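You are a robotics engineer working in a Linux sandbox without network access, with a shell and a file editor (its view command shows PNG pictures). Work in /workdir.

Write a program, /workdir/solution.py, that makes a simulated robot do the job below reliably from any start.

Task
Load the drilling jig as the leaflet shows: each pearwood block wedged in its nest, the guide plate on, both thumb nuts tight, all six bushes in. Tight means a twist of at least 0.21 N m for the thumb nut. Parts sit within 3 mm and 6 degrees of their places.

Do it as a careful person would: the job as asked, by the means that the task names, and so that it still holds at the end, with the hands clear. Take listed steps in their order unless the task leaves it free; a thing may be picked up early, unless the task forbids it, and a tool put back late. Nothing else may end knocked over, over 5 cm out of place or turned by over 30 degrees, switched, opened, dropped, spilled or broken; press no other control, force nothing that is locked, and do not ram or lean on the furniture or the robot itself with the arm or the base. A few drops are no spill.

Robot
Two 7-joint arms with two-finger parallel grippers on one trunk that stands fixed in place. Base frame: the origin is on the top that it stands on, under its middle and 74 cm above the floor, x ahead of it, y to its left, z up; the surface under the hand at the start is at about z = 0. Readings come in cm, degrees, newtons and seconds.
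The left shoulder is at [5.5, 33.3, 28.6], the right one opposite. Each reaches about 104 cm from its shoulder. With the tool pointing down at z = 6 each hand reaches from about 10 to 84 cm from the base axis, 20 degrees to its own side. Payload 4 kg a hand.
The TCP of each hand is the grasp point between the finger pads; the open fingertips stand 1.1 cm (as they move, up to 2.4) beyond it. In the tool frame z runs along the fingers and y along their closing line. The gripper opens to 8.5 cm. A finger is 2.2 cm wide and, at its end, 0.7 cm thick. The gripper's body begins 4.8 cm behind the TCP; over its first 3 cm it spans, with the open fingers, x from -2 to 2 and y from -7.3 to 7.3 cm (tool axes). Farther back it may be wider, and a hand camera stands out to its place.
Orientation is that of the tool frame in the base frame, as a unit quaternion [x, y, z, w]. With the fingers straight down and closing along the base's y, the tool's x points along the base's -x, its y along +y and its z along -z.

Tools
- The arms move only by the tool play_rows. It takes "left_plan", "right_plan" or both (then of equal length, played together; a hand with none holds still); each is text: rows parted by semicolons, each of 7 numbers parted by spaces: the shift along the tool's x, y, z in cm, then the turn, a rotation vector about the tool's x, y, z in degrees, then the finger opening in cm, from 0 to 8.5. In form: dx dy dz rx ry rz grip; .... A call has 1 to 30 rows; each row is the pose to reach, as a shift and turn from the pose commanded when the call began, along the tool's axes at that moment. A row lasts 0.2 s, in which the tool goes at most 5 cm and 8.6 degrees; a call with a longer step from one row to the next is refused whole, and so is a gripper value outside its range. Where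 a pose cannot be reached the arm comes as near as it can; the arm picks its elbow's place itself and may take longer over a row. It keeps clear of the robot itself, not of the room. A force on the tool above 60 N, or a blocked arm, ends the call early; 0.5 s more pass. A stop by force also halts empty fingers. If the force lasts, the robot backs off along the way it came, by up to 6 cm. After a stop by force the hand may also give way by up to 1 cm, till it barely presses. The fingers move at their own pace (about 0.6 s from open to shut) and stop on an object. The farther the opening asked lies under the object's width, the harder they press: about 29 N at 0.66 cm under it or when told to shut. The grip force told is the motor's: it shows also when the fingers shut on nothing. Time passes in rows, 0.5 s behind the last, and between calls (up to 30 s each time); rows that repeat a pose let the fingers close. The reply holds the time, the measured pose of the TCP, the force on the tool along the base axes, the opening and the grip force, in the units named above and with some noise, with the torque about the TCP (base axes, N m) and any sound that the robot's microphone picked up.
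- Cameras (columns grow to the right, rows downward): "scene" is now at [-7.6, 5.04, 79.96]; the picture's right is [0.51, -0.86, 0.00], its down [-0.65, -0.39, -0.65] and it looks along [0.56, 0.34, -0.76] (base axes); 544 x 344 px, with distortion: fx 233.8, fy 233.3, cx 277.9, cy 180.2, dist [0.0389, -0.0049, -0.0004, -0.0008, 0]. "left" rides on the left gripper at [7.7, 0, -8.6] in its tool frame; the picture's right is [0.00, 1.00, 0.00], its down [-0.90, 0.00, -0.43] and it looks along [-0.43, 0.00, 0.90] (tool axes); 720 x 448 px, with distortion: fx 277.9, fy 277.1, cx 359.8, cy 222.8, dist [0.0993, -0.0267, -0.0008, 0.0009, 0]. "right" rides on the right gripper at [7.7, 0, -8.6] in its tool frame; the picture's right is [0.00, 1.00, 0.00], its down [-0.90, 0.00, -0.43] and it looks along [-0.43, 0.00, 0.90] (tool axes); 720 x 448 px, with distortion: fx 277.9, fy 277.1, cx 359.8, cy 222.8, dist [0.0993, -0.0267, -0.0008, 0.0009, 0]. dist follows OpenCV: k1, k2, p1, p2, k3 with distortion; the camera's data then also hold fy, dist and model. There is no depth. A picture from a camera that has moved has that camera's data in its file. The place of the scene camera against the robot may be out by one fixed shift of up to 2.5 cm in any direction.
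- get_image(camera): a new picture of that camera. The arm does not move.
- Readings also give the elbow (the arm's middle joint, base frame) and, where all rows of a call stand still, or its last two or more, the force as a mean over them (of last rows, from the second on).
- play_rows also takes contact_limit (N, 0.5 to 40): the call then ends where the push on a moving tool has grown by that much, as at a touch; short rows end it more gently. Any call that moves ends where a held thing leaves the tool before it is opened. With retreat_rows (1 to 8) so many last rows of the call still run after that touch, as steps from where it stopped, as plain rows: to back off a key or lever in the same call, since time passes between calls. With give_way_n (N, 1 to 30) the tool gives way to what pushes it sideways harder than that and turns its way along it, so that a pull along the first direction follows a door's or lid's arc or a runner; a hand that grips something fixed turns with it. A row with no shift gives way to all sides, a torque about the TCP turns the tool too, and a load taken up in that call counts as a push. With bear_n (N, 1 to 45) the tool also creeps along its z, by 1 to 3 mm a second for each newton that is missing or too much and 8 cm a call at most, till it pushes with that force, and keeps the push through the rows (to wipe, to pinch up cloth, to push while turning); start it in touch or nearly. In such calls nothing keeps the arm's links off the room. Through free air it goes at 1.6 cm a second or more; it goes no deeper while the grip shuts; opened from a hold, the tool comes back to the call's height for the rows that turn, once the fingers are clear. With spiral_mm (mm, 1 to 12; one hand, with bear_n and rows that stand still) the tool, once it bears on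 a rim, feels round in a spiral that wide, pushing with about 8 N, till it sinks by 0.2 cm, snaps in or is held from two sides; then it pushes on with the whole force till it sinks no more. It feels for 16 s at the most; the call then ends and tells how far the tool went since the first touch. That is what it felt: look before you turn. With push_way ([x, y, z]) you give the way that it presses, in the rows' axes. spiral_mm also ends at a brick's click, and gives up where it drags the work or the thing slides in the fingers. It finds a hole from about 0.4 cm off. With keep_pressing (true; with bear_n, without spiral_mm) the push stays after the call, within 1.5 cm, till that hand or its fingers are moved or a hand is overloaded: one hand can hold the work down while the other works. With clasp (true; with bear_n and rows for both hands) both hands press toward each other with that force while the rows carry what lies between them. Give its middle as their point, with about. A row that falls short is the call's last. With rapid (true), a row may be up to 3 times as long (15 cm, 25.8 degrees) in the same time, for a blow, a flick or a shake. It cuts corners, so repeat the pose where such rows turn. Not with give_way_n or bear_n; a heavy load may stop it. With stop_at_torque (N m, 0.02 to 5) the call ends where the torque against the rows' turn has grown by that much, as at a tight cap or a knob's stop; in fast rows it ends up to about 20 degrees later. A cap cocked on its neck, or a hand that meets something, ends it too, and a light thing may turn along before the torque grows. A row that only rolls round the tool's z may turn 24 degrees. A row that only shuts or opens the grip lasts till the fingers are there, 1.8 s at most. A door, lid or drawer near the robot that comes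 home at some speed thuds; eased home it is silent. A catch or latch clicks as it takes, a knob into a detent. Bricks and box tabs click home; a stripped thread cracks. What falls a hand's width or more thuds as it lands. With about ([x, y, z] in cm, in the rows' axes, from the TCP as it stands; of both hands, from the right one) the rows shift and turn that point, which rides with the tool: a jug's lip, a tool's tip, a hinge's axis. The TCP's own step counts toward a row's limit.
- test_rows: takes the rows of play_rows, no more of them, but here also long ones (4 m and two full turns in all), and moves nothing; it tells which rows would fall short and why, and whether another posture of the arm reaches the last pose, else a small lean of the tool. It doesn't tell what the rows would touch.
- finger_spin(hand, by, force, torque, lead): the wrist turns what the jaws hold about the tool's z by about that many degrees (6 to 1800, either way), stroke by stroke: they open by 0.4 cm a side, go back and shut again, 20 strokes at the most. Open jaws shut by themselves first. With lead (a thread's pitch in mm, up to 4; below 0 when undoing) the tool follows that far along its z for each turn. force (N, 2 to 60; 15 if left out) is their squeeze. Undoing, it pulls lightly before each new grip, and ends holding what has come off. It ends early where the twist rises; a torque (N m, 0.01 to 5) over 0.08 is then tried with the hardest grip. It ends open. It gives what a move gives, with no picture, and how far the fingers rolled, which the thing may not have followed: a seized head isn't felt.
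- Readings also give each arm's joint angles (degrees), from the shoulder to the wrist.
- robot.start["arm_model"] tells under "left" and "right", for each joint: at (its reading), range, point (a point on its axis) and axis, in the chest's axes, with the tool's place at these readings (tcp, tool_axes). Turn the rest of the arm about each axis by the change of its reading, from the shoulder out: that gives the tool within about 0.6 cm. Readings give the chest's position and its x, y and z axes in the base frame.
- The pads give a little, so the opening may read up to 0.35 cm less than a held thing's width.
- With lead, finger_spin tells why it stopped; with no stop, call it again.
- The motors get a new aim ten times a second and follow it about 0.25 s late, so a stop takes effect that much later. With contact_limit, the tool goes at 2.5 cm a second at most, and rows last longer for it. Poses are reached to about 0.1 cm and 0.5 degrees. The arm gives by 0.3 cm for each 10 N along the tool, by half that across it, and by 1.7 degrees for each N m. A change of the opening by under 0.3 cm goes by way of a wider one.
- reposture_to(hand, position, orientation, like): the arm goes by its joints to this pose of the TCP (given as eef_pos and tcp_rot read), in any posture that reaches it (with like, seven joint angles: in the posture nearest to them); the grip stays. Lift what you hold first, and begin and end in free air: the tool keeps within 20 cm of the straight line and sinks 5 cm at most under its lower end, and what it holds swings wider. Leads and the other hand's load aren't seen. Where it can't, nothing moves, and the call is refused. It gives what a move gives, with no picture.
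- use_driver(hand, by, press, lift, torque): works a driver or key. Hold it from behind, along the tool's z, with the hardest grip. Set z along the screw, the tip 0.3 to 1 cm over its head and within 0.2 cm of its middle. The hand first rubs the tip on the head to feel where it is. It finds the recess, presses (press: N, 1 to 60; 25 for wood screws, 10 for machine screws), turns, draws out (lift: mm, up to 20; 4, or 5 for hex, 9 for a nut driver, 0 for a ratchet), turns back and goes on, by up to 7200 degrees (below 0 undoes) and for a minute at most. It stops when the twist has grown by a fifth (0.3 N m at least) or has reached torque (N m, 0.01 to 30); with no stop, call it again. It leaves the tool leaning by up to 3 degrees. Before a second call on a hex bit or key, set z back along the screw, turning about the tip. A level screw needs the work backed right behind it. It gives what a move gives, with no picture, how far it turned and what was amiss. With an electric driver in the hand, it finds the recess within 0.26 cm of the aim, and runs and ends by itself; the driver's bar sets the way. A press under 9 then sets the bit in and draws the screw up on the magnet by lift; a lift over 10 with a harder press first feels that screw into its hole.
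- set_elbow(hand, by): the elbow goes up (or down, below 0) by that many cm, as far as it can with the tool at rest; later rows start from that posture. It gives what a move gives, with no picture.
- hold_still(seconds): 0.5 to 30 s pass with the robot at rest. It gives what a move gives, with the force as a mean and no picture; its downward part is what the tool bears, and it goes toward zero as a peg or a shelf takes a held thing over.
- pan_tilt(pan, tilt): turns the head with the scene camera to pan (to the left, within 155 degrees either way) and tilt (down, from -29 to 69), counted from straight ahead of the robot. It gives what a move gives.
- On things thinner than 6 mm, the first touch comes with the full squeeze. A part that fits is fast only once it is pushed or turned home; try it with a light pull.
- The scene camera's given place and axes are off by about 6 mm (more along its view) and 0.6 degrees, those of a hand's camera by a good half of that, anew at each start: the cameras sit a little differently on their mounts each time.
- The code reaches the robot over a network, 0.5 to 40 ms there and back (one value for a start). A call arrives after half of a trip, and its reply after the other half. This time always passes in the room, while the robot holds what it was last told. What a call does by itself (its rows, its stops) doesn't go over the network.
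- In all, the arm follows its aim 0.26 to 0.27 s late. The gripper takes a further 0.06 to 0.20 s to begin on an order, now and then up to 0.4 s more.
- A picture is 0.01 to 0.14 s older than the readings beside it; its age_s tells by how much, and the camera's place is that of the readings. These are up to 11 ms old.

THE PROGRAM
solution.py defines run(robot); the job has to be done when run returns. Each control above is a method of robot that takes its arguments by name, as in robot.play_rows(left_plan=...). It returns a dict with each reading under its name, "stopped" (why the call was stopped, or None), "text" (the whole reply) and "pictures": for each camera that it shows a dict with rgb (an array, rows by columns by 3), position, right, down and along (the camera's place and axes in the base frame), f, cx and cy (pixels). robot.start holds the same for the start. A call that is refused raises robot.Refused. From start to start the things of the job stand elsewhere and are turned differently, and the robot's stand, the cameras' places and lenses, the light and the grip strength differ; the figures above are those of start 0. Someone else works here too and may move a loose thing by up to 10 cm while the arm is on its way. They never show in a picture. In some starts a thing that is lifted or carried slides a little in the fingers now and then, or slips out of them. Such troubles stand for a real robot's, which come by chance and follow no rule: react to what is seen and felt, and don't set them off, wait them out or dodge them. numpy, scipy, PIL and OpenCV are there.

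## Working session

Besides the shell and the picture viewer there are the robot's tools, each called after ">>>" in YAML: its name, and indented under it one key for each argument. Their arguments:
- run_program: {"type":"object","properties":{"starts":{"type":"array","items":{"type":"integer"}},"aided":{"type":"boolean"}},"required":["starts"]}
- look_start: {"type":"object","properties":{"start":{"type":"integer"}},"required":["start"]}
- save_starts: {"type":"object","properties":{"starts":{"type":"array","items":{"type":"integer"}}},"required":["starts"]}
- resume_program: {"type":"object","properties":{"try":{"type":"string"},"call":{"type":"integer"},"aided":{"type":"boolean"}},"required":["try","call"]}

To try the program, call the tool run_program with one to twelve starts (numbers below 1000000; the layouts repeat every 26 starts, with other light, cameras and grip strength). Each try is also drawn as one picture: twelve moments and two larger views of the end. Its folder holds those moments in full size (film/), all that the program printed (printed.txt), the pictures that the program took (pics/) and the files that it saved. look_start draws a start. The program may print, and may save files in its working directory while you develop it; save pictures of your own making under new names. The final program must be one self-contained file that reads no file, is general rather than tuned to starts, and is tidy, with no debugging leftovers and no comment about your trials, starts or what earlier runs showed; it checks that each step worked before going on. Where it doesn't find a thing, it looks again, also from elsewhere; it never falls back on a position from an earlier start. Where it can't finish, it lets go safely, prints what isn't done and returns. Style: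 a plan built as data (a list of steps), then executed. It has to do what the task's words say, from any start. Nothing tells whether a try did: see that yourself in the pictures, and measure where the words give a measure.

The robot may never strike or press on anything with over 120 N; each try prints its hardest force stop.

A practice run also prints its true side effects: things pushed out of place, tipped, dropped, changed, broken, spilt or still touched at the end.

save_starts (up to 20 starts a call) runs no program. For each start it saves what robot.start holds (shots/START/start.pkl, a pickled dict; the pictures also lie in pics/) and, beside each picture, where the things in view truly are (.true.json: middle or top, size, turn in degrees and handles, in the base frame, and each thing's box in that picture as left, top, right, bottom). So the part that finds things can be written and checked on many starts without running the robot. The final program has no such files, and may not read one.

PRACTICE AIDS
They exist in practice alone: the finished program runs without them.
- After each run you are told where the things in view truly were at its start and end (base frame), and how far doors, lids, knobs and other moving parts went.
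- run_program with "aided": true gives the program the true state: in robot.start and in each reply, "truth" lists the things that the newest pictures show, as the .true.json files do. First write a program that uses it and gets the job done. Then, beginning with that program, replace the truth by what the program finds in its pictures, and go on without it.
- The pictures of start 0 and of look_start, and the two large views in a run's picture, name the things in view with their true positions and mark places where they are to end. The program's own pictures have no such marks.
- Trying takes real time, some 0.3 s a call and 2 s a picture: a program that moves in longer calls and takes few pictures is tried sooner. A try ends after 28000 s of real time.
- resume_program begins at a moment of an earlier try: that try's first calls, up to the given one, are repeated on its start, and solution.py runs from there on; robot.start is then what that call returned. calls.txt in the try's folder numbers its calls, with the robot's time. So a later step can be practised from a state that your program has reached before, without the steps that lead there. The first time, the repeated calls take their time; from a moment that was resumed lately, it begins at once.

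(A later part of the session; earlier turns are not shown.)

```bash
cd /workdir && cat src/h_hand.py
```

```text
# ---------------------------------------------------------------- looking, gripping and carrying

# Poses from which the hand's camera covers the bench: the TCP's bearing and distance from the arm's foot,
# its height, the hand's lean and its roll.
SURVEY = (
    (84, 62, 19, 18, 0), (66, 62, 17, 18, 0), (50, 60, 19, 18, 0), (40, 44, 18, 15, 0), (62, 42, 17, 12, 0),
    (85, 42, 17, 12, 0), (95, 22, 17, -10, 0), (65, 24, 17, 0, 0), (38, 26, 17, 5, 0), (12, 26, 17, 5, 0),
    (-16, 26, 17, 5, 0), (-45, 22, 17, -8, 0), (-55, 18, 17, -20, -80), (-10, 18, 17, -20, -80), (35, 18, 17, -20, -80),
    (70, 18, 17, -20, 80), (20, 18, 17, -20, 80), (-35, 18, 17, -20, 80), (-35, 38, 17, 15, 0), (-18, 46, 19, 22, 0),
    (0, 40, 18, 15, 0), (20, 42, 18, 15, 0),
)
SEEN = 0.25     # the score from which on a part counts as seen
HOVER = 1.5     # how far above its way in a part is held for a last look


@dataclass(eq=False)
class Viewpoint:
    T: np.ndarray
    side: np.ndarray     # from the place toward the camera
    merit: float


class Hand:
    """The arm at work on the bench."""

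    def __init__(self, robot):
        self.arm = Arm(robot, 'left')
        self.bench = Bench(self.arm.foot)
        self.load = self.grip = None

    def body(self, opening):
        """The points of the hand and of what it holds."""
        skins = [hand_skin(round(opening, 1)), hand_skin(round(self.arm.opening, 1))]
        return np.vstack(skins + ([carry(self.grip.held, self.load.shape.skin)] if self.load else []))

    def route(self, A, B, terrain, body):
        """A way from above A to above B that passes over everything."""
        return terrain.above(self.arm.arc(A, B), body)

    def go(self, path, **options):
        stop = self.arm.play(path, **options)
        self.check_hold()
        distance, turned = apart(self.arm.T, path[-1])
        if stop or distance > 0.7 or turned > 3:
            self.arm.shunned.append(path[-1])
            raise Mishap(stop or 'the arm fell short')

    def travel(self, T, opening=None):
        """Goes straight up, across and straight down to T."""
        arm = self.arm
        path = self.route(arm.T, T, self.bench.terrain(self.load), self.body(opening or arm.opening))
        if path[0][2, 3] > arm.T[2, 3] + 0.3:
            self.go(between(arm.T, path[0], 2.5))
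        arm.grip = opening or arm.grip
        self.go(path[1:])
        if path[-1][2, 3] > T[2, 3] + 0.05:
            self.go(between(arm.T, T, 0.5), contact_limit=8)

    def rise(self):
        terrain = self.bench.terrain(self.load)
        lift = terrain.safe_height(self.arm.T, self.body(self.arm.opening)) - self.arm.T[2, 3]
        if lift > 0:
            self.arm.move(raised(self.arm.T, lift), 1.5)

    def relax(self):
        """Lifts the hand clear, lets the elbow rise and unwinds the wrist and the shoulder."""
        arm = self.arm
        self.rise()
        if abs(arm.joints[6]) > 120 or abs(arm.polar(arm.T)[5]) > ROLL_RANGE:
            arm.play(self.bench.terrain().above(arm.unrolled(), self.body(arm.opening)))
        if abs(arm.joints[2]) > 30:
            arm.call('set_elbow', hand=arm.side, by=25)
        if arm.twisted(60):
            rest = arm.stance(72, 47, 27, 15, 0)
            arm.move(raised(arm.T, max(18 - arm.T[2, 3], 0)))
            arm.play(self.route(arm.T, rest, self.bench.terrain(), self.body(arm.opening)))
            if arm.twisted(35):
                arm.reposture(rest)

    # -- looking

    def survey_views(self):
        arm, views = self.arm, []
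        for stance in SURVEY:
            self.travel(self.bench.terrain().above([arm.stance(*stance)], hand_skin(8.5))[0], 8.5)
            views.append(arm.look())
        self.relax()
        return views

    def viewpoints(self, at, distance, terrain, others, twist):
        """Poses round a place from which the camera sees it."""
        outward, found = bearing(at - self.arm.foot), []
        probes = at + np.array([(0.8, 0, 0.3), (-0.8, 0, 0.3), (0, 0.8, 0.3), (0, -0.8, 0.3), (0, 0, 0.8)])
        near = [thing for thing in others if thing.distance(at[None])[0] < 12]
        for roll in np.arange(-130, 131, 20) + twist:
            turns = [tool_axes(outward, lean, roll) for lean in (0, 8, -8, 16, -16, -24, -32, -40)]
            poses = np.array([pose(R, at - distance * R[:, 2]) for R in turns])
            for T in poses[np.isfinite(self.arm.comfort(poses))][:1]:
                lift = max(terrain.safe_height(T, hand_skin(8.5)) - T[2, 3], 0)
                eye = carry(raised(T, lift), MOUNT[:3, 3])
                hidden = np.mean(sum(thing.hides(probes, eye, 0) for thing in near) > 0)
                merit = self.arm.comfort(raised(T, lift)[None])[0] - 0.06 * lift - hidden
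                found.append(Viewpoint(raised(T, lift), unit(eye - at), merit))
        return [point for point in found if np.isfinite(point.merit)]

    def look_at(self, at, count=2, distance=6.5, but=None, twist=0):
        """Pictures of a place from as many sides."""
        def worth(group):
            spread = min((angle(a.side, b.side) for a, b in itertools.combinations(used + list(group), 2)), default=0)
            return np.mean([point.merit for point in group]) + min(spread, 50) / 60
        arm, terrain, used, views = self.arm, self.bench.terrain(), [], []
        options = self.viewpoints(at, distance, terrain, self.bench.things(but), twist)
        end = -1 if arm.polar(arm.T)[5] > 0 else 0
        while options and len(views) < count:
            point = max(itertools.combinations(options, min(count - len(views), len(options))), key=worth)[end]
            options.remove(point)
            if arm.reaches(self.route(arm.T, point.T, terrain, self.body(8.5))):
                self.travel(point.T, 8.5)
                used.append(point)
                views.append(arm.look())
        if len(views) < 2:
            raise Mishap('a place cannot be seen from two sides')
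        return views

    def inspect(self, part):
        """Takes a close look at a loose part and corrects its pose; returns the pictures, or none if it is not there."""
        others, twist = self.bench.things(part), (0, 7, -7)[part.tries % 3]
        if part.kind == 'plate':
            views = [view for y in (-8, 8) for view in self.look_at(carry(part.T, y * EY), 2, 8, part, twist)]
            guesses = [Thing('plate', part.T)] + self.bench.find_plate(Overview(views, part.at - 28, part.at + 28, []))
            seen = max(guesses, key=lambda guess: fit(guess, views, others, (8, 5, 3, 2, 1.5, 1.5)))
        else:
            views = self.look_at(part.at, 2, but=part, twist=twist)
            seen = identify(part.kind, part.at, views, others, thorough=True)
            if seen is None or seen.score < 1.6 * SEEN or np.linalg.norm(seen.at - part.at) > 0.8:
                at = seen.at if seen and seen.score > 0.6 * SEEN else part.at
                views += self.look_at(at, 3, but=part, twist=twist + 10)
                seen = identify(part.kind, at, views, others, thorough=True)
        if seen is None or seen.score < SEEN:
            return []
        part.T, part.score = seen.T, seen.score
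        return views

    def search(self, kind, near):
        """Looks for a part that is missing: round the place where it was last, and then all over the bench."""
        bench = self.bench
        for whole in ([True] if near is None else [False, True]):
            if whole:
                views, low, high = self.survey_views(), BENCH_LOW, BENCH_HIGH
            else:
                span = 28 if kind == 'plate' else 15
                views, low, high = self.look_at(near * (1, 1, 0), 5, 15), near - span, near + span
            overview = Overview(views, low, high, [kind] if kind in KIT else [])
            if kind == 'plate':
                guesses = bench.find_plate(overview)
            else:
                guesses = bench.find_parts(kind, overview.spots(np.arange(1.2, 8.5, 0.8), 40)[kind], views, 4)
            for guess in guesses:
                if self.inspect(guess) and all(part.distance(guess.at[None])[0] > 0 for part in bench.parts):
                    bench.parts.append(guess)
                    return guess
                bench.refuted.append(guess.at)
        bench.refuted = bench.refuted[2:]
        raise Mishap(f'a {kind} is nowhere to be seen')

    def replace(self, part):
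        """Drops a part that is not where it was thought to be from what is known, and looks for it."""
        self.bench.parts.remove(part)
        found = self.search(part.kind, part.at)
        found.tries = part.tries + 1
        return found

    # -- gripping

    def holding(self):
        return -0.5 < self.arm.opening - self.grip.width < 0.3

    def check_hold(self):
        if self.load:
            self.load.T = self.arm.T @ self.grip.held
            if not self.holding():
                raise Mishap(f'the {self.load.kind} is not between the fingers as it should be')

    def plan_grip(self, part, targets, least_room, terrain, onward):
        """The best grip that the arm can really reach, on the way from the part to one of the targets.

        A target is passed over at first if the part could not be taken from there to any of the onward ones."""
        for n in range(14):
            grip = choose_grip(self.arm, terrain, part, targets, least_room)
            if grip is None:
                break
            laid = Thing(part.kind, grip.target)
            if onward and n < 8 and not any(choose_grip(self.arm, terrain, laid, later, 0.2) for later in onward):
                alike = np.linalg.norm((targets.poses - grip.target)[:, :2, 2:], axis=(1, 2)) < 0.3
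                targets.costs[alike] += 1
                continue
            body = hand_skin(round(grip.opening, 1))
            pick, put = part.T @ inverse(grip.held), grip.target @ inverse(grip.held)
            there = self.route(self.arm.T, pick, terrain, body) + [pick]
            if self.arm.reaches(there) and self.arm.reaches(there + self.route(pick, put, terrain, body) + [put]):
                return grip
        return None

    def pick_up(self, part, grip, views):
        arm, others = self.arm, in_the_way(part.at, views, self.bench.things(part))
        pick = part.T @ inverse(grip.held)
        clear = part.skin()[:, 2].max() - carry(pick, hand_skin(round(grip.opening, 1)))[:, 2].min()
        self.travel(raised(pick, clear + 2), grip.opening)
        view, seen = arm.look(), Thing(part.kind, part.T)
        fit(seen, views + [view], others, (2, 1.5))
        alone = Thing(part.kind, seen.T)
        if fit(alone, [view], others, (2,), FIXED) < 0.6 * SEEN and alone.seen > 25:
            raise Mishap(f'the {part.kind} has moved')
        part.T = shifted(part.T, (seen.at - part.at) * (1, 1, 0))
        pick = part.T @ inverse(grip.held)
        arm.settle(raised(pick, clear + 0.4), 0.08)
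        self.go(between(arm.T, pick, 0.3), contact_limit=4)
        arm.settle(pick)
        grip.held = shifted(grip.held, (inverse(arm.T) @ part.T - grip.held)[:3, 3] * (1, 0, 1))
        arm.set_grip(0)
        self.load, self.grip = part, grip
        self.check_hold()
        screwed = self.bench.on_stud(part)
        if screwed:
            self.unscrew()
        stuck = arm.move(raised(arm.T, 2.5), 0.5, contact_limit=10)
        self.check_hold()
        if stuck:
            arm.move(pick, 0.3, contact_limit=4)
            self.let_go(grip.opening - grip.width)
            raise Mishap(f'the {part.kind} does not come free')
        if screwed:
            self.relax()

    def unscrew(self):
        """Runs the nut between the fingers off its stud."""
        arm, self.load.tight = self.arm, False
        for _ in range(5):
            arm.spin(-1080, -NUT_LEAD, 1)
            if self.holding():
                arm.set_grip(0)
                return
        self.load = None
        raise Mishap('the nut does not come off its stud')

    def look_at_load(self):
        """Finds how the part lies between the fingers."""
        self.grip.held = held_pose(self.load.kind, self.grip.held, self.arm.look())
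        self.check_hold()

    def hold_over(self, target, height):
        """Brings the part to that height over the target; returns the hand's pose at the target itself."""
        self.travel(raised(target @ inverse(self.grip.held), height + HOVER))
        self.look_at_load()
        return target @ inverse(self.grip.held)

    def let_go(self, by=RELEASE):
        self.load.T = self.arm.T @ self.grip.held
        self.load = None
        self.arm.set_grip(self.arm.opening + by)
        self.arm.move(raised(self.arm.T, 2), 0.5)
        self.rise()

    def set_down(self, target):
        hand = self.hold_over(target, 0)
        self.arm.settle(raised(hand, 0.6), 0.15)
        self.arm.move(raised(hand, -0.15), 0.15, contact_limit=2.5)
        self.check_hold()
        if self.arm.T[2, 3] > hand[2, 3] + 1:
            self.bench.refuted.append(target[:3, 3])
            raise Mishap('something is in the way on the bench')
        self.let_go(1.0)

    def put_aside(self):
        """Sets what the hand holds on a free place, the right way up if that can be done."""
        part, terrain = self.load, self.bench.terrain(self.load)
        self.relax()
        self.look_at_load()
        spots = self.bench.free_spots(part)
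        for ups in ([EZ], RESTS[part.kind]):
            _, target = best_target(self.arm, terrain, self.grip.held, self.grip.width, resting_targets(part, spots, ups))
            if target is not None:
                return self.set_down(target)
        depth = part.shape.depth(part.T[:3, :3])
        return self.set_down(pose(part.T[:3, :3], carry(spots[0], depth * EZ)))
```

```bash
cd /workdir && cat src/i_job.py
```

```text
# ---------------------------------------------------------------- the job

ROUNDS, MISHAPS = 22, 8    # how often a step is taken up, and how often it may go wrong
NUT_TORQUE = 0.3
THREAD = 0.7    # how far above its place a nut takes the thread
PLAY = 0.35     # blocks and wedges come down this far short of what they are to lie against
GIVE = 0.03     # how far the arm gives for each newton


@dataclass(eq=False)
class Place:
    """Where a part belongs, in the jig's frame, and how it gets there."""
    name: str
    kind: str
    at: tuple
    turns: list          # the ways it may be turned there
    way_in: float        # how far above its place it first meets the jig
    lean: float          # how far the hand may lean as it puts the part in
    off_axis: float      # how far from the middle of the pads the part may then be held
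    fit_in: callable
    rests_on: list = ()  # the places to look at again if something goes wrong with this one

    def poses(self, jig):
        return np.array([jig.T @ pose(R, self.at) for R in self.turns])

    def targets(self, jig):
        return Targets(self.poses(jig), np.zeros(len(self.turns)), lean=self.lean, gap=0.25,
                       off_axis=self.off_axis, across=jig.T[:3, 1] * 0.3 * (self.kind == 'block'))

    def ups(self):
        return list(np.unique(np.round([R[2] for R in self.turns]) + 0.0, axis=0))

    def holds(self, part, jig):
        poses = self.poses(jig)
        square = angle(part.T[:3, 2], EZ) < 10 if self.kind in ROUND else min(apart(part.T, T)[1] for T in poses) < 5
        return square and np.linalg.norm(part.at - poses[0][:3, 3]) < 0.24


def aside_ups(part):
    """Which way up a part is best set aside."""
    return [part.T[2, :3] if part.kind == 'block' else EZ]


class Job(Hand):
    """Each step returns whether it is done; `attempt` repeats it until it is."""

    def __init__(self, robot, places):
        super().__init__(robot)
        self.robot, self.places, self.upset = robot, places, False

    def attempt(self, name, step, *arguments):
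        mishaps = 0
        for n in range(ROUNDS):
            if n % 3 == 0:
                self.arm.shunned.clear()
            try:
                self.empty_hand()
                self.relax()
                if step(self, *arguments):
                    return
            except Mishap as mishap:
                print(f'{name}: {mishap}')
                mishaps, self.upset = mishaps + 1, True
                if mishaps == MISHAPS:
                    break
        raise Failure(f'{name} would not go')

    def park_other_hand(self):
        other = Arm(self.robot, 'right')
        return not other.move(pose(other.T[:3, :3], other.foot + (26, 0, 35)))

    def survey(self):
        bench, views = self.bench, self.survey_views()
        self.arm.camera.bench = np.median(np.vstack([view.rgb[20:240:8, 20:700:8].reshape(-1, 3) for view in views]), 0)
        bench.find_jig(views)
        bench.take_stock(views)
        close = [view for y in (9, 0, -9) for view in self.look_at(carry(bench.jig.T, (-1, y, 4)), 3, but=bench.jig)]
        calibrate(bench.jig, close + views[::3], bench.parts)
        bench.take_stock(views + close[1::3])
        return True

    def empty_hand(self):
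        if self.load and self.holding():
            self.put_aside()
        elif self.load and self.arm.opening < 0.3:
            part, self.load = self.load, None
            self.rise()
            self.replace(part)
        elif self.load:
            self.let_go(1.0)

    def examine(self, part):
        """The part as it really lies, and close pictures of it."""
        part.tries += 1
        views = self.inspect(part)
        if not views:
            part = self.replace(part)
            views = self.inspect(part)
        if not views:
            raise Mishap(f'the {part.kind} cannot be made out')
        return part, views

    def options(self, part, ups, place):
        """Where a part may go, from the best to the worst: its place, the bench with the right side up,
        the bench half way there, and the bench as it lies."""
        now, spots = part.T[2, :3], self.bench.free_spots(part)
        rests = RESTS[part.kind][:2] + RESTS[part.kind][2::3] if part.kind in ROUND else RESTS[part.kind]
        way = [min(angle(rest, up) for up in ups) for rest in [now] + rests]
        groups = [ups, [rest for rest, left in zip(rests, way[1:]) if 0 < left < way[0] - 30],
                  [rest for rest in rests if angle(rest, now) < 50]]
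        options = [resting_targets(part, spots, group) for group in groups if group]
        return ([place.targets(self.bench.jig)] if place else []) + options

    def first_grip(self, part, options, least_room, terrain):
        for n, targets in enumerate(options):
            grip = self.plan_grip(part, targets, least_room, terrain, options[:n])
            if grip:
                return grip
        return None

    def take(self, part, views, ups, place=None):
        """Picks the part up, or else clears a neighbour out of its way; tells whether it is now held for its place."""
        bench, options = self.bench, self.options(part, ups, place)
        terrain = bench.terrain(part)
        for least_room in (0.2, 0.1, 0):
            grip = self.first_grip(part, options, least_room, terrain)
            if grip:
                self.pick_up(part, grip, views)
                if place and place.holds(Thing(part.kind, grip.target), bench.jig):
                    return True
                self.set_down(grip.target)
                return False
            for other in self.neighbours(part, with_plate=least_room == 0):
                aside = resting_targets(other, bench.free_spots(other), RESTS[other.kind][:1] + [other.T[2, :3]])
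                if (any(choose_grip(self.arm, bench.terrain(part, other), part, targets, least_room) for targets in options)
                        and choose_grip(self.arm, bench.terrain(other), other, aside, least_room)):
                    return self.set_aside(other)
        if bench.trim_clutter(part):
            return self.take(part, views, ups, place)
        now = part.T[2, :3]
        as_it_lies = [now, min(RESTS[part.kind], key=lambda rest: angle(rest, now))]
        grip = self.plan_grip(part, resting_targets(part, bench.free_spots(part), as_it_lies, pinching_poses), 0, terrain, [])
        if grip is None:
            raise Mishap(f'there is no room for the fingers round the {part.kind}')
        self.upset = True
        self.pick_up(part, grip, views)
        self.set_down(grip.target)
        return False

    def neighbours(self, part, with_plate):
        others = [other for other in self.bench.loose() if other is not part and (with_plate or other.kind != 'plate')]
        gaps = [part.distance(other.skin()).min() for other in others]
        return [others[k] for k in np.argsort(gaps)[:3] if gaps[k] < 8]

    def set_aside(self, part):
        part, views = self.examine(part)
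        return self.take(part, views, aside_ups(part))

    def obstructs(self, part):
        """Whether a loose part lies in the way of the work, or where the work would shut it in."""
        bench, skin = self.bench, part.skin()
        if part.kind == 'plate':
            return part.at[2] > 3
        loaded = [Thing(place.kind, place.poses(bench.jig)[0]) for place in self.places]
        if any(thing.distance(skin).min() < 0.3 for thing in loaded + bench.loose('plate')):
            return True
        if part.harmless_at is not part.T and bench.jig.distance(skin).min() < 4:
            terrain = bench.terrain(part, *bench.loose('plate'), also=loaded)
            options = self.options(part, aside_ups(part), None)
            if not any(choose_grip(self.arm, terrain, part, targets, 0.3) for targets in options):
                return True
        part.harmless_at = part.T
        return False

    def next_part(self, place):
        """What lies in the way comes first; then the part of the right kind that needs the least turning."""
        def trouble(part):
            turning = min(angle(part.T[2, :3], up) for up in place.ups())
            return turning - 100 * (part.tries % 5 > 0) + 300 * (part.tries // 5)
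        strays = [part for part in self.bench.loose() if self.obstructs(part)]
        if strays:
            return max(strays, key=lambda part: (part.kind != place.kind, part.at[2] - part.tries))
        return min(self.bench.loose(place.kind) or [self.search(place.kind, None)], key=trouble)

    def install(self, place):
        if self.upset and place.rests_on:
            self.check(place.rests_on)
        self.upset = False
        part = self.next_part(place)
        if part.kind != place.kind:
            return self.set_aside(part)
        part, views = self.examine(part)
        if place.holds(part, self.bench.jig) and (part.tight or part.kind != 'nut'):
            part.place = place
            return True
        if not self.take(part, views, place.ups(), place):
            return False
        place.fit_in(self, self.bring_to(place), place)
        part.place, part.T = place, self.grip.target
        return self.sits(part)

    def bring_to(self, place):
        """Holds the part just above its way in; returns the hand's pose for the part in its place."""
        hand = self.hold_over(self.grip.target, place.way_in)
        room = self.bench.terrain(self.load).room(hand, [self.grip.width], -0.1)
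        if lean_of(hand) > place.lean + 2 or room < 0:
            raise Mishap(f'the {place.kind} has slid in the fingers')
        return hand

    def sink(self, hand, start, degrees=0.4):
        """Lowers the part from that height until it meets something; returns how high the hand then stands."""
        self.arm.settle(raised(hand, start), degrees=degrees)
        self.arm.move(raised(hand, -0.3), 0.25, contact_limit=3)
        self.check_hold()
        return self.arm.T[2, 3] - hand[2, 3]

    def lower(self, hand, start, degrees=0.4):
        """Lowers the part into its place, and feels for the way where it catches."""
        if self.sink(hand, start, degrees) > 0.35:
            self.arm.press(6, spiral_mm=3)
            self.check_hold()
        if self.arm.T[2, 3] > hand[2, 3] + 0.7:
            raise Mishap(f'it stands {self.arm.T[2, 3] - hand[2, 3]:.1f} cm too high')

    def push_home(self, force):
        self.arm.press(force)
        self.check_hold()
        self.arm.move(raised(self.arm.T, GIVE * force - 0.06), 0.3)
        self.let_go()

    def seat_block(self, hand, place):
        far = self.bench.jig.T[:3, 0]
        self.lower(shifted(hand, -PLAY * far), place.way_in + 0.4)
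        self.arm.move(shifted(self.arm.T, (PLAY + 0.5) * far + 0.04 * EZ), 0.1, contact_limit=12)
        self.push_home(6)

    def drive_wedge(self, hand, place):
        """The wedge comes down beside the block, closes up to it, and is driven in along its face."""
        arm, far = self.arm, self.bench.jig.T[:3, 0]
        beside = shifted(hand, -PLAY * far)
        arm.settle(raised(beside, place.way_in + 0.4), 0.08)
        self.go(between(arm.T, raised(beside, NEST_DEPTH + 0.5), 0.3), contact_limit=3)
        self.lower(hand, NEST_DEPTH + 0.4)
        arm.move(shifted(arm.T, 0.6 * far + 0.04 * EZ), 0.1, contact_limit=4)
        self.push_home(22)

    def lay_plate(self, hand, place):
        self.lower(hand, place.way_in + 0.4, degrees=0.2)
        self.push_home(10)

    def push_bush(self, hand, place):
        self.lower(hand, place.way_in + 0.4)
        self.push_home(12)

    def tighten_nut(self, hand, place):
        arm = self.arm
        if self.sink(hand, place.way_in + 0.4) > THREAD + 0.12:
            arm.press(6, spiral_mm=3)
        else:
            arm.press(5)
        self.check_hold()
        part, self.load, firm = self.load, None, False
        for _ in range(10):
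            was_firm, firm = firm, arm.spin(60 if firm else 720, NUT_LEAD, NUT_TORQUE)
            part.T, part.tight = self.grip.target, was_firm and firm
            if part.tight:
                break
            arm.play(arm.unrolled())
            arm.settle(pose(arm.T[:3, :3], hand[:3, 3]), 0.1, 1)
        self.relax()
        if not part.tight:
            raise Mishap('the nut does not come tight')

    def shows_in_place(self, part, views):
        others = in_the_way(part.at, views, self.bench.things(part))
        seen = refit(part, views, others)
        return seen.score > 1.75 * SEEN and part.place.holds(seen, self.bench.jig)

    def sits(self, part):
        """Looks whether a part is in its place; if it is not, it counts as loose again."""
        aims = [carry(part.T, y * EY) for y in (-9, 9)] if part.kind == 'plate' else [part.at + 0.5 * EZ]
        views = []
        for twist in (0, 10):
            views += [view for at in aims for view in self.look_at(at, 2, but=part, twist=twist)]
            if self.shows_in_place(part, views):
                return True
        print(f'{part.place.name} is not in its place')
        part.place, self.upset = None, True
        return False

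    def confirm(self, place, views):
        """Puts a part right that has been disturbed since it went in."""
        parts = [part for part in self.bench.parts if part.place is place]
        if not any(self.shows_in_place(part, best_views(part.at, views, [])) or self.sits(part) for part in parts):
            self.attempt(place.name, Job.install, place)

    def check(self, places):
        views = [view for y in (9, 0, -9) for view in self.look_at(carry(self.bench.jig.T, (-1.5, y, 6.5)), 2)]
        for place in places:
            self.confirm(place, views)
        return True

    def finish(self):
        """Puts down what the hand may still hold, and lifts it clear."""
        arm = self.arm
        if self.load and self.holding():
            try:
                self.put_aside()
            except Mishap:
                arm.move(raised(arm.T, 2 - arm.T[2, 3]), 0.5, contact_limit=3)
                self.let_go(1.0)
        arm.move(raised(arm.T, max(25 - arm.T[2, 3], 0)))


def list_places():
    """Where the parts belong, in the leaflet's order."""
    cube = Rotation.create_group('O').as_matrix()
    spins = [turn(EZ, yaw) for yaw in range(0, 360, 15)]
    plate_top = SHOULDER_Z + 1
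    blocks, wedges = [], []
    for n, (y, half_width, floor) in enumerate(NESTS, 1):
        on_edge = half_width < 2
        turns = [R for R in cube if abs(R[1 if on_edge else 2, 2]) > 0.5]
        at = (POCKET_X[1] - 2.25, y, floor + (2.25 if on_edge else 1.3))
        blocks.append(Place(f'block {n}', 'block', at, turns, NEST_DEPTH, 26, 2, Job.seat_block))
        at = (POCKET_X[0] + 0.525, y, floor + 2)
        wedges.append(Place(f'wedge {n}', 'wedge', at, spins[::12], BLOCK_TOP - floor, 42, 2, Job.drive_wedge, blocks[-1:]))
    plate = Place('guide plate', 'plate', (0, 0, plate_top - 0.5), [R for R in cube if abs(R[0, 0] * R[1, 1]) > 0.5],
                  STUD_TOP - SHOULDER_Z, 26, 2, Job.lay_plate, blocks + wedges)
    nuts = [Place(f'thumb nut {n}', 'nut', (0, y, plate_top + 0.72), spins, STUD_TOP - plate_top, 3, 0.1, Job.tighten_nut)
            for n, y in enumerate((STUD_Y, -STUD_Y), 1)]
    bushes = [Place(f'{kind} {n}', kind, (0, y, plate_top), spins, 1.1, 12, 0.65, Job.push_bush)
              for kind, holes in (('small bush', SMALL_HOLES), ('large bush', LARGE_HOLES)) for n, y in enumerate(holes, 1)]
    return blocks + wedges + [plate] + nuts + bushes


def build_plan(places):
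    """The steps in their order, each as its name, a method of the job and that method's arguments."""
    nested = [place for place in places if place.kind in ('block', 'wedge')]
    on_top = [place for place in places if place not in nested]
    return [('parking the right hand', Job.park_other_hand),
            ('survey', Job.survey),
            *((place.name, Job.install, place) for place in nested),
            ('checking the nests', Job.check, nested),
            *((place.name, Job.install, place) for place in on_top),
            ('last check', Job.check, [place for place in on_top if 'bush' in place.kind])]


def run(robot):
    places = list_places()
    job, plan = Job(robot, places), build_plan(places)
    try:
        while plan:
            job.attempt(*plan[0])
            plan.pop(0)
        print('The jig is loaded.')
    except Failure as failure:
        print(f'Stopped, since {failure}. Not done: ' + ', '.join(step[0] for step in plan))
    finally:
        job.finish()
```

```bash
cd /workdir && cat src/e_arm.py src/f_bench.py
```

```text
# ---------------------------------------------------------------- the arm

DOWN = np.diag([-1.0, 1.0, -1.0])
UPPER_ARM, FOREARM = 42.1, 31.4
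WRIST = 31.0                 # from the TCP back to the wrist's centre
WRIST_RANGE = (25.0, 68.0)   # how far from the shoulder the wrist may be
WRIST_AHEAD = 57.0           # how far ahead it may be, short of the wall
ROLL_RANGE = 140.0           # how far the camera may be turned from facing away from the shoulder


class Mishap(Exception):
    """Something did not go as expected; the step is taken up again from what can be seen."""


class Failure(Exception):
    """A step cannot be done."""


def tool_axes(outward, lean, roll):
    """Fingers down, swung by `lean` toward the bearing `outward`, with the camera `roll` from that bearing."""
    return turn(EZ, outward) @ turn(EY, -lean) @ turn(EZ, roll + 180) @ DOWN


def lean_of(T):
    return np.degrees(np.arccos(np.clip(-T[..., 2, 2], -1, 1)))


def lean_cost(lean):
    return 0.35 * lean / 60 + 0.4 * (lean / 60) ** 4


def wrist_bend(wrist, fingers):
    """The sine of the angle by which the fingers point below the forearm; near zero the wrist may flip over."""
    span = np.linalg.norm(wrist, axis=1)
    corner = np.arccos(np.clip((FOREARM ** 2 + span ** 2 - UPPER_ARM ** 2) / (2 * FOREARM * span), -1, 1))
    slope = np.arcsin(wrist[:, 2] / span) - corner
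    return (fingers[:, :2] * unit(wrist[:, :2])).sum(1) * np.sin(slope) - fingers[:, 2] * np.cos(slope)


def between(A, B, shift=4.5, degrees=8.0):
    """Evenly spaced poses from A (left out) to B."""
    spin = rotvec(A[:3, :3].T @ B[:3, :3])
    n = int(max(np.linalg.norm(B[:3, 3] - A[:3, 3]) / shift, np.linalg.norm(spin) / degrees) + 0.999) or 1
    return [pose(A[:3, :3] @ cv2.Rodrigues(np.radians(spin) * i / n)[0], A[:3, 3] + (B[:3, 3] - A[:3, 3]) * i / n)
            for i in range(1, n + 1)]


class Arm:
    """One arm, moved in absolute poses."""

    def __init__(self, robot, side):
        self.robot, self.side, self.camera = robot, side, Camera()
        self.foot = np.array([*robot.start['arm_model'][side]['point'][0][:2], 0.0])
        self.shoulder = self.foot + robot.start['chest position'][2] * EZ
        self.bias, self.grip, self.shunned = np.zeros(3), 8.5, []
        self.read(robot.start)
        self.bias = View(robot.start['pictures'][side], self.opening, self.camera).tool[:3, 3] - self.T[:3, 3]
        self.read(robot.start)

    def read(self, reply):
        self.reply = reply
        self.T = pose(Rotation.from_quat(reply[self.side + '_tcp_rot']).as_matrix(),
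                      np.array(reply[self.side + '_eef_pos']) + self.bias)
        self.opening, self.joints = reply[self.side + '_opening'], reply[self.side + '_joint angles']

    def call(self, control, **arguments):
        try:
            self.read(getattr(self.robot, control)(**arguments))
        except self.robot.Refused as refusal:
            raise Mishap(f'{control} was refused: {refusal}')
        return self.reply['stopped']

    def comfort(self, poses):
        """For an array of poses: zero where the arm is at ease, less toward its limits and -inf beyond them."""
        x, z, at = poses[:, :3, 0], poses[:, :3, 2], poses[:, :3, 3]
        wrist = at - WRIST * z - self.shoulder
        span = np.linalg.norm(wrist, axis=1)
        facing = x + z * x[:, 2:] / (1.000001 - z[:, 2:])
        roll = wrap(bearing(facing.T) - bearing(wrist.T))
        fine = (span > WRIST_RANGE[0]) & (span < WRIST_RANGE[1]) & (wrist[:, 0] + self.shoulder[0] < WRIST_AHEAD)
        fine &= (np.abs(roll) < ROLL_RANGE) & (np.hypot(*wrist.T[:2]) > 15)
        for T in self.shunned:
            alike = np.einsum('nij,ij->n', poses[:, :3, :3], T[:3, :3]) > 1 + 2 * np.cos(np.radians(12))
            fine &= ~alike | (np.linalg.norm(at - T[:3, 3], axis=1) > 2.5)
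        strain = 0.15 * (roll / ROLL_RANGE) ** 2 + np.clip(0.15 - wrist_bend(wrist, z), 0, 0.3) + lean_cost(lean_of(poses))
        return np.where(fine, -strain, -np.inf)

    def stance(self, outward, reach, z, lean, roll):
        return pose(tool_axes(outward, lean, roll), self.foot + reach * turn(EZ, outward)[:, 0] + z * EZ)

    def polar(self, T):
        """The pose as the arm takes it: the wrist's bearing and distance, height, two tilts and roll."""
        wrist = T[:3, 3] - WRIST * T[:3, 2] - self.foot
        local = turn(EZ, -bearing(wrist)) @ T[:3, :3]
        tilt = swing(-EZ, local[:, 2])
        return np.array([bearing(wrist), np.hypot(*wrist[:2]), T[2, 3], *rotvec(tilt)[:2], bearing(tilt.T @ local[:, 0])])

    def unpolar(self, q):
        R = turn(EZ, q[0]) @ cv2.Rodrigues(np.radians([q[3], q[4], 0]))[0] @ tool_axes(0, 0, q[5])
        at = self.foot + q[1] * turn(EZ, q[0])[:, 0] + WRIST * R[:, 2]
        return pose(R, (at[0], at[1], q[2]))

    def arc(self, A, B):
        """Poses from A to B (both included) that lead round the arm's foot and keep the wrist unwound."""
        a, b = self.polar(A), self.polar(B)
        n = 2 + int(np.linalg.norm((b - a) / (4, 4, 4, 6, 6, 7)))
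        return [self.unpolar(q) for q in np.linspace(a, b, n)]

    def rows(self, poses):
        steps = [inverse(self.T) @ T for T in poses]
        text = '; '.join(' '.join('%.3f' % v for v in (*T[:3, 3], *rotvec(T[:3, :3]), self.grip)) for T in steps)
        return {self.side + '_plan': text}

    def reaches(self, path):
        """Asks the robot whether it can follow the path; if not, its end is shunned from now on."""
        picks = np.unique(np.linspace(0, len(path) - 1, 24).round().astype(int))
        try:
            fine = 'fall short' not in self.robot.test_rows(**self.rows([path[k] for k in picks]))['text']
        except self.robot.Refused:
            fine = False
        if not fine:
            self.shunned.append(path[-1])
        return fine

    def play(self, poses, **options):
        """Plays the poses; returns why the robot stopped early, if it did."""
        todo = list(poses)
        while todo:
            rows = [self.T]
            while todo and len(rows) <= 30:
                rows += between(rows[-1], todo.pop(0), 4.9, 8.5)
            todo = rows[31:] + todo
            if self.call('play_rows', **self.rows(rows[1:31]), **options):
                return self.reply['stopped']
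        return None

    def move(self, T, step=4.5, **options):
        return self.play(between(self.T, T, step), **options)

        self.grip = float(np.clip(opening, 0, 8.5))
        self.play([self.T])

    def settle(self, T, within=0.05, degrees=0.5, tries=5):
        """Trims the pose until the readings agree with T."""
        for _ in range(tries):
            square = apart(T, self.T)[1] < degrees
            if square and np.linalg.norm((T - self.T)[:3, 3] * (1, 1, 0.4)) < within:
                break
            self.move(pose(self.T[:3, :3], T[:3, 3]) if square else T, 1.0)

    def press(self, force, **options):
        """Bears straight down with that force."""
        self.play([self.T] * 4, bear_n=force, push_way=[float(v) for v in -self.T[2, :3]], **options)

    def spin(self, degrees, lead, torque):
        """Turns what the fingers hold; tells whether the twist reached the torque."""
        self.call('finger_spin', hand=self.side, by=degrees, force=20, torque=torque, lead=lead)
        self.grip = self.opening
        return 'rose to the torque' in self.reply['text']

    def unrolled(self):
        """Poses that roll the hand about its own axis until the wrist is unwound."""
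        return [self.T @ pose(turn(EZ, -roll)) for roll in np.linspace(0, self.joints[6], 2 + int(abs(self.joints[6]) / 8))]

    def twisted(self, limit):
        """Whether the upper arm or the forearm is rolled by more than the limit, or the wrist has flipped over."""
        return max(abs(self.joints[2]), abs(self.joints[4]) - 10) > limit or self.joints[5] < 5

    def reposture(self, T):
        """Goes to T by the joints, with the elbow up and the wrist unwound."""
        self.call('reposture_to', hand=self.side, position=T[:3, 3].tolist(),
                  orientation=Rotation.from_matrix(T[:3, :3]).as_quat().tolist(),
                  like=[-float(self.polar(T)[0]), 15, 0, 100, 0, 50, 0])

    def look(self):
        view = View(self.robot.get_image(camera=self.side)['pictures'][self.side], self.opening, self.camera)
        self.T = view.tool
        return view


# ---------------------------------------------------------------- what is known of the bench

BENCH_LOW, BENCH_HIGH = np.array([-2.0, -14.0]), np.array([72.0, 110.0])
FLOOR_PLAN = Grid(BENCH_LOW, BENCH_HIGH, 0.1)
TIP_POINTS = [(x, y, z) for y, z, xs in ((0, 0, (-1.1, 0, 1.1)), (0.9, 0, (-1.1, 0, 1.1)), (1.5, -0.55, (-0.8, 0.8)))
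              for x in xs]


def disc(cells):
    return cv2.getStructuringElement(cv2.MORPH_ELLIPSE, (2 * cells + 1, 2 * cells + 1))


def height_map(things, grid):
    heights = np.zeros(grid.shape, np.float32)
    pieces = [carry(thing.T, corners) for thing in things for corners in thing.shape.corners]
    for piece in sorted(pieces, key=lambda piece: piece[:, 2].max()):
        outline = np.rint((piece[:, 1::-1] - grid.low[::-1]) / grid.cell * 16).astype(np.int32)
        cv2.fillConvexPoly(heights, cv2.convexHull(outline), float(piece[:, 2].max()), shift=4)
    return heights


class Terrain:
    """The heights of all that stands on the bench, widened by a row of margins."""
    MARGINS = np.array([0, 0.1, 0.2, 0.3, 0.5, 1.0, 2.0])

    def __init__(self, things, clutter):
        self.heights = np.zeros((*FLOOR_PLAN.shape, len(self.MARGINS)), np.float16)
        layer = np.maximum(height_map(things, FLOOR_PLAN), clutter)
        for n, step in enumerate(np.diff(self.MARGINS, prepend=0)):
            layer = cv2.dilate(layer, np.ones((3, 3), np.uint8) if n == 2 else disc(round(step / FLOOR_PLAN.cell)))
            self.heights[..., n] = layer

    def gaps(self, T, points):
        """For each margin, how far the points stand above the terrain."""
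        placed = carry(T, points)
        return (placed[:, 2:] - self.heights[FLOOR_PLAN.index(placed)]).min(0)

    def room(self, T, openings, gap):
        """How far the hand could stray sideways on its way straight down to T; below zero if it cannot get there."""
        gaps = np.min([self.gaps(T, hand_skin(round(opening, 1))) for opening in openings], axis=0)
        return np.r_[-1, self.MARGINS][np.sum(gaps >= gap)]

    def tip_room(self, poses, widths):
        """The same for the fingertips alone, in many poses at once."""
        tips = np.array([(x, side, side * y, z) for x, y, z in TIP_POINTS for side in (-1, 1)])
        local = np.stack(np.broadcast_arrays(tips[:, 0], tips[:, 1] * widths[:, None] / 2 + tips[:, 2],
                                             tips[:, 3] + fingertip(widths)[:, None]), 2)
        placed = local @ poses[:, :3, :3].transpose(0, 2, 1) + poses[:, None, :3, 3]
        gaps = (placed[..., 2:].astype(np.float32) - self.heights[FLOOR_PLAN.index(placed)]).min(1)
        return np.r_[-1, self.MARGINS][np.sum(gaps >= 0.12, axis=1)]

    def safe_height(self, T, points):
        """The height of the tool from which on the points pass over everything, also over a part that has strayed."""
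        return T[2, 3] + max(1.6 - self.gaps(T, points)[-1], 5.5 - T[2, 3] - (points @ T[2, :3]).min())

    def above(self, path, points):
        z = max(self.safe_height(T, points) for T in path)
        return [raised(T, max(z - T[2, 3], 0)) for T in path]


class Bench:
    def __init__(self, foot):
        self.foot = Thing('foot', pose(t=foot))
        self.jig, self.fixtures, self.parts, self.refuted = None, [self.foot], [], []
        self.clutter = np.zeros(FLOOR_PLAN.shape, np.float32)

    def things(self, *but):
        return [thing for thing in self.fixtures + self.parts if thing not in but]

    def loose(self, kind=None):
        return [part for part in self.parts if part.place is None and kind in (None, part.kind)]

    def on_stud(self, part):
        x, y, z = carry(inverse(self.jig.T), part.at)
        return part.kind == 'nut' and np.hypot(x, abs(y) - STUD_Y) < 0.4 and z > SHOULDER_Z

    def terrain(self, *but, also=()):
        return Terrain(self.things(*but) + list(also), self.clutter)

    def best_fits(self, overview, kind, turned):
        guesses = overview.large_things(kind, 8, turned=turned)
        for guess in guesses:
            fit(guess, overview.views, self.fixtures, (5, 3, 2), ON_BENCH)
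            guess.score *= guess.seen / (guess.seen + len(guess.shape.points))
        return sorted((guess for guess in guesses if guess.score > 0.2), key=by_score, reverse=True)

    def find_jig(self, views):
        jig = Overview(views, BENCH_LOW, BENCH_HIGH, []).large_things('jig', 1)[0]
        calibrate(jig, views)
        if jig.score < 0.3:
            raise Mishap('the jig is not to be seen')
        self.jig = jig

    def find_fixtures(self, overview):
        """The kit's two boards stand near the jig, and leaflets behind it."""
        for kind, count, turned in (('nut board', 1, 90), ('slot board', 1, 90), ('leaflet', 2, 30)):
            for guess in self.best_fits(overview, kind, turned):
                x, y, _ = carry(inverse(self.jig.T), guess.at)
                free = not np.any(height_map([guess], overview.grid) * height_map(self.fixtures, overview.grid))
                if count and free and (x > 4 if kind == 'leaflet' else np.hypot(x, y) < 46):
                    self.fixtures.append(guess)
                    count -= 1

    def find_plate(self, overview):
        """The plate, at any height and tilt, in a list of one; an empty list if the pictures do not show it."""
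        def fitted(T, views):
            plate = Thing('plate', T)
            fit(plate, views, self.fixtures, (8, 5, 3, 2, 1.5))
            plate.score *= plate.seen / (plate.seen + len(plate.shape.points)) * (not self.behind_leaflet(plate.at))
            return plate

        def nearest(T):
            return list(dict.fromkeys(view for y in (-12, 12) for view in best_views(carry(T, (0, y, 1)), overview.views, [], 3)))
        guesses = [guess.T for z in (0.5, 1.7, 3, 4.5, 6, 7.5) for guess in overview.large_things('plate', 2, z)]
        best = max((fitted(T @ pose(turn(EY, roll)), nearest(T)) for T in guesses for roll in (0, 30, -30)), key=by_score)
        best = max((fitted(best.T @ pose(t=y * EY), nearest(best.T)) for y in np.arange(-7, 7.1, 0.7)), key=by_score)
        return [best] if best.score > 0.25 else []

    def behind_leaflet(self, at):
        spots = [carry(inverse(thing.T), at) for thing in self.fixtures if thing.kind == 'leaflet']
        return any(x > 0 and abs(y) < 21 for x, y, _ in spots)

    def taken(self, at, found):
        """Whether a place lies within something known or behind a leaflet, or has been looked at in vain."""
        within = any(thing.distance(at[None])[0] < (0.3 if thing.kind in KIT else -0.4) for thing in self.things() + found)
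        return within or self.behind_leaflet(at) or any(np.linalg.norm(at - place) < 1 for place in self.refuted)

    def find_parts(self, kind, spots, views, count):
        """Up to so many new parts of a kind among the spots, best first."""
        found, kept, looks = [], [], 0
        for _, at in spots:
            if looks < 2 * count + 4 and not self.taken(at, found):
                looks += 1
                found += filter(None, [identify(kind, at, views, self.things())])
        for part in sorted(found, key=by_score, reverse=True):
            core = carry(part.T, 0.6 * part.shape.skin)
            if part.score > 0.12 and all(other.distance(core).min() > 0 for other in kept + self.parts):
                kept.append(part)
        return kept[:count]

    def find_clutter(self, overview):
        """Takes whatever else stands on the bench as a height map."""
        grid = overview.grid
        known = cv2.dilate(height_map(self.things(), grid), disc(3)) > 0
        shaded = [thing for thing in self.things() if thing.kind in ('jig', 'plate', 'foot')]
        known |= cv2.dilate(height_map(shaded, grid), disc(15)) > 0
        heights = np.zeros(grid.shape, np.float32)
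        for z in (1, 2, 3):
            solid = ((overview.at(z)[..., 0] > 0.8) & ~known).astype(np.uint8)
            _, patch = cv2.connectedComponents(cv2.morphologyEx(solid, cv2.MORPH_OPEN, disc(3)))
            heights[(patch > 0) & (np.bincount(patch.ravel())[patch] * grid.cell ** 2 > 7)] = z + 1.2
        self.clutter = cv2.resize(heights, FLOOR_PLAN.shape[::-1], interpolation=cv2.INTER_NEAREST)

    def trim_clutter(self, part):
        """The outline of unknown things is taken generously. Draws it in round a part; tells whether there was any."""
        near = np.linalg.norm(FLOOR_PLAN.points(0)[..., :2] - part.at[:2], axis=2) < part.shape.radius + 2.5
        trimmed = np.where(near, cv2.erode(self.clutter, disc(5)), self.clutter)
        changed, self.clutter = np.any(trimmed != self.clutter), trimmed
        return changed

    def take_stock(self, views):
        overview = Overview(views, BENCH_LOW, BENCH_HIGH, KIT)
        self.fixtures, self.parts = [self.foot, self.jig], []
        self.find_fixtures(overview)
        self.parts = self.find_plate(overview)
        self.fixtures += [Thing('stand', plate.T) for plate in self.parts if plate.at[2] > 1.2]
        for kind, spots in overview.spots([1.2, 2.0, 2.8], 60).items():
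            self.parts += self.find_parts(kind, spots, views, KIT[kind])
        self.find_clutter(overview)

    def free_spots(self, part, count=4):
        """Open places on the bench, within easy reach, not far from the part and short of the other arm's work,
        each with x pointing away from the arm. The plate lies lengthwise, and best on its stand.

        The part's own place is offered only every other time, so that it does not stay in a bad one."""
        grid = Grid(BENCH_LOW, BENCH_HIGH, 0.5)
        points = grid.points(0)
        things = self.things(part) if part.tries % 2 else self.things()
        busy = np.maximum(height_map(things, grid), self.clutter[FLOOR_PLAN.index(points)]) > 0
        for place in self.refuted:
            busy[grid.index(place)] = True
        free = ndimage.distance_transform_edt(~busy) * grid.cell
        if part.kind == 'plate':
            free = ndimage.minimum_filter1d(free, int(28 / grid.cell), axis=1)
        reach = np.linalg.norm(points - self.foot.at, axis=2)
        merit = np.minimum(free, 8.5) - 0.05 * np.linalg.norm(points - part.at, axis=2) - 0.05 * np.abs(reach - 42)
        merit -= 0.5 * np.maximum(self.jig.at[1] - 24 - points[..., 1], 0)
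        merit[(reach < 29) | (reach > 58) | (points[..., 0] < 10) | (points[..., 0] > 55)] = -9
        spots = [raised(stand.T, -0.5) for stand in self.fixtures if stand.kind == 'stand' and part.kind == 'plate'
                 and np.linalg.norm(stand.at - part.at) > 2]
        for _ in range(count):
            at = points[np.unravel_index(merit.argmax(), merit.shape)]
            spots.append(pose(turn(EZ, 0 if part.kind == 'plate' else bearing(at - self.foot.at)), at))
            merit[np.linalg.norm(points - at, axis=2) < 10] = -9
        return spots
```

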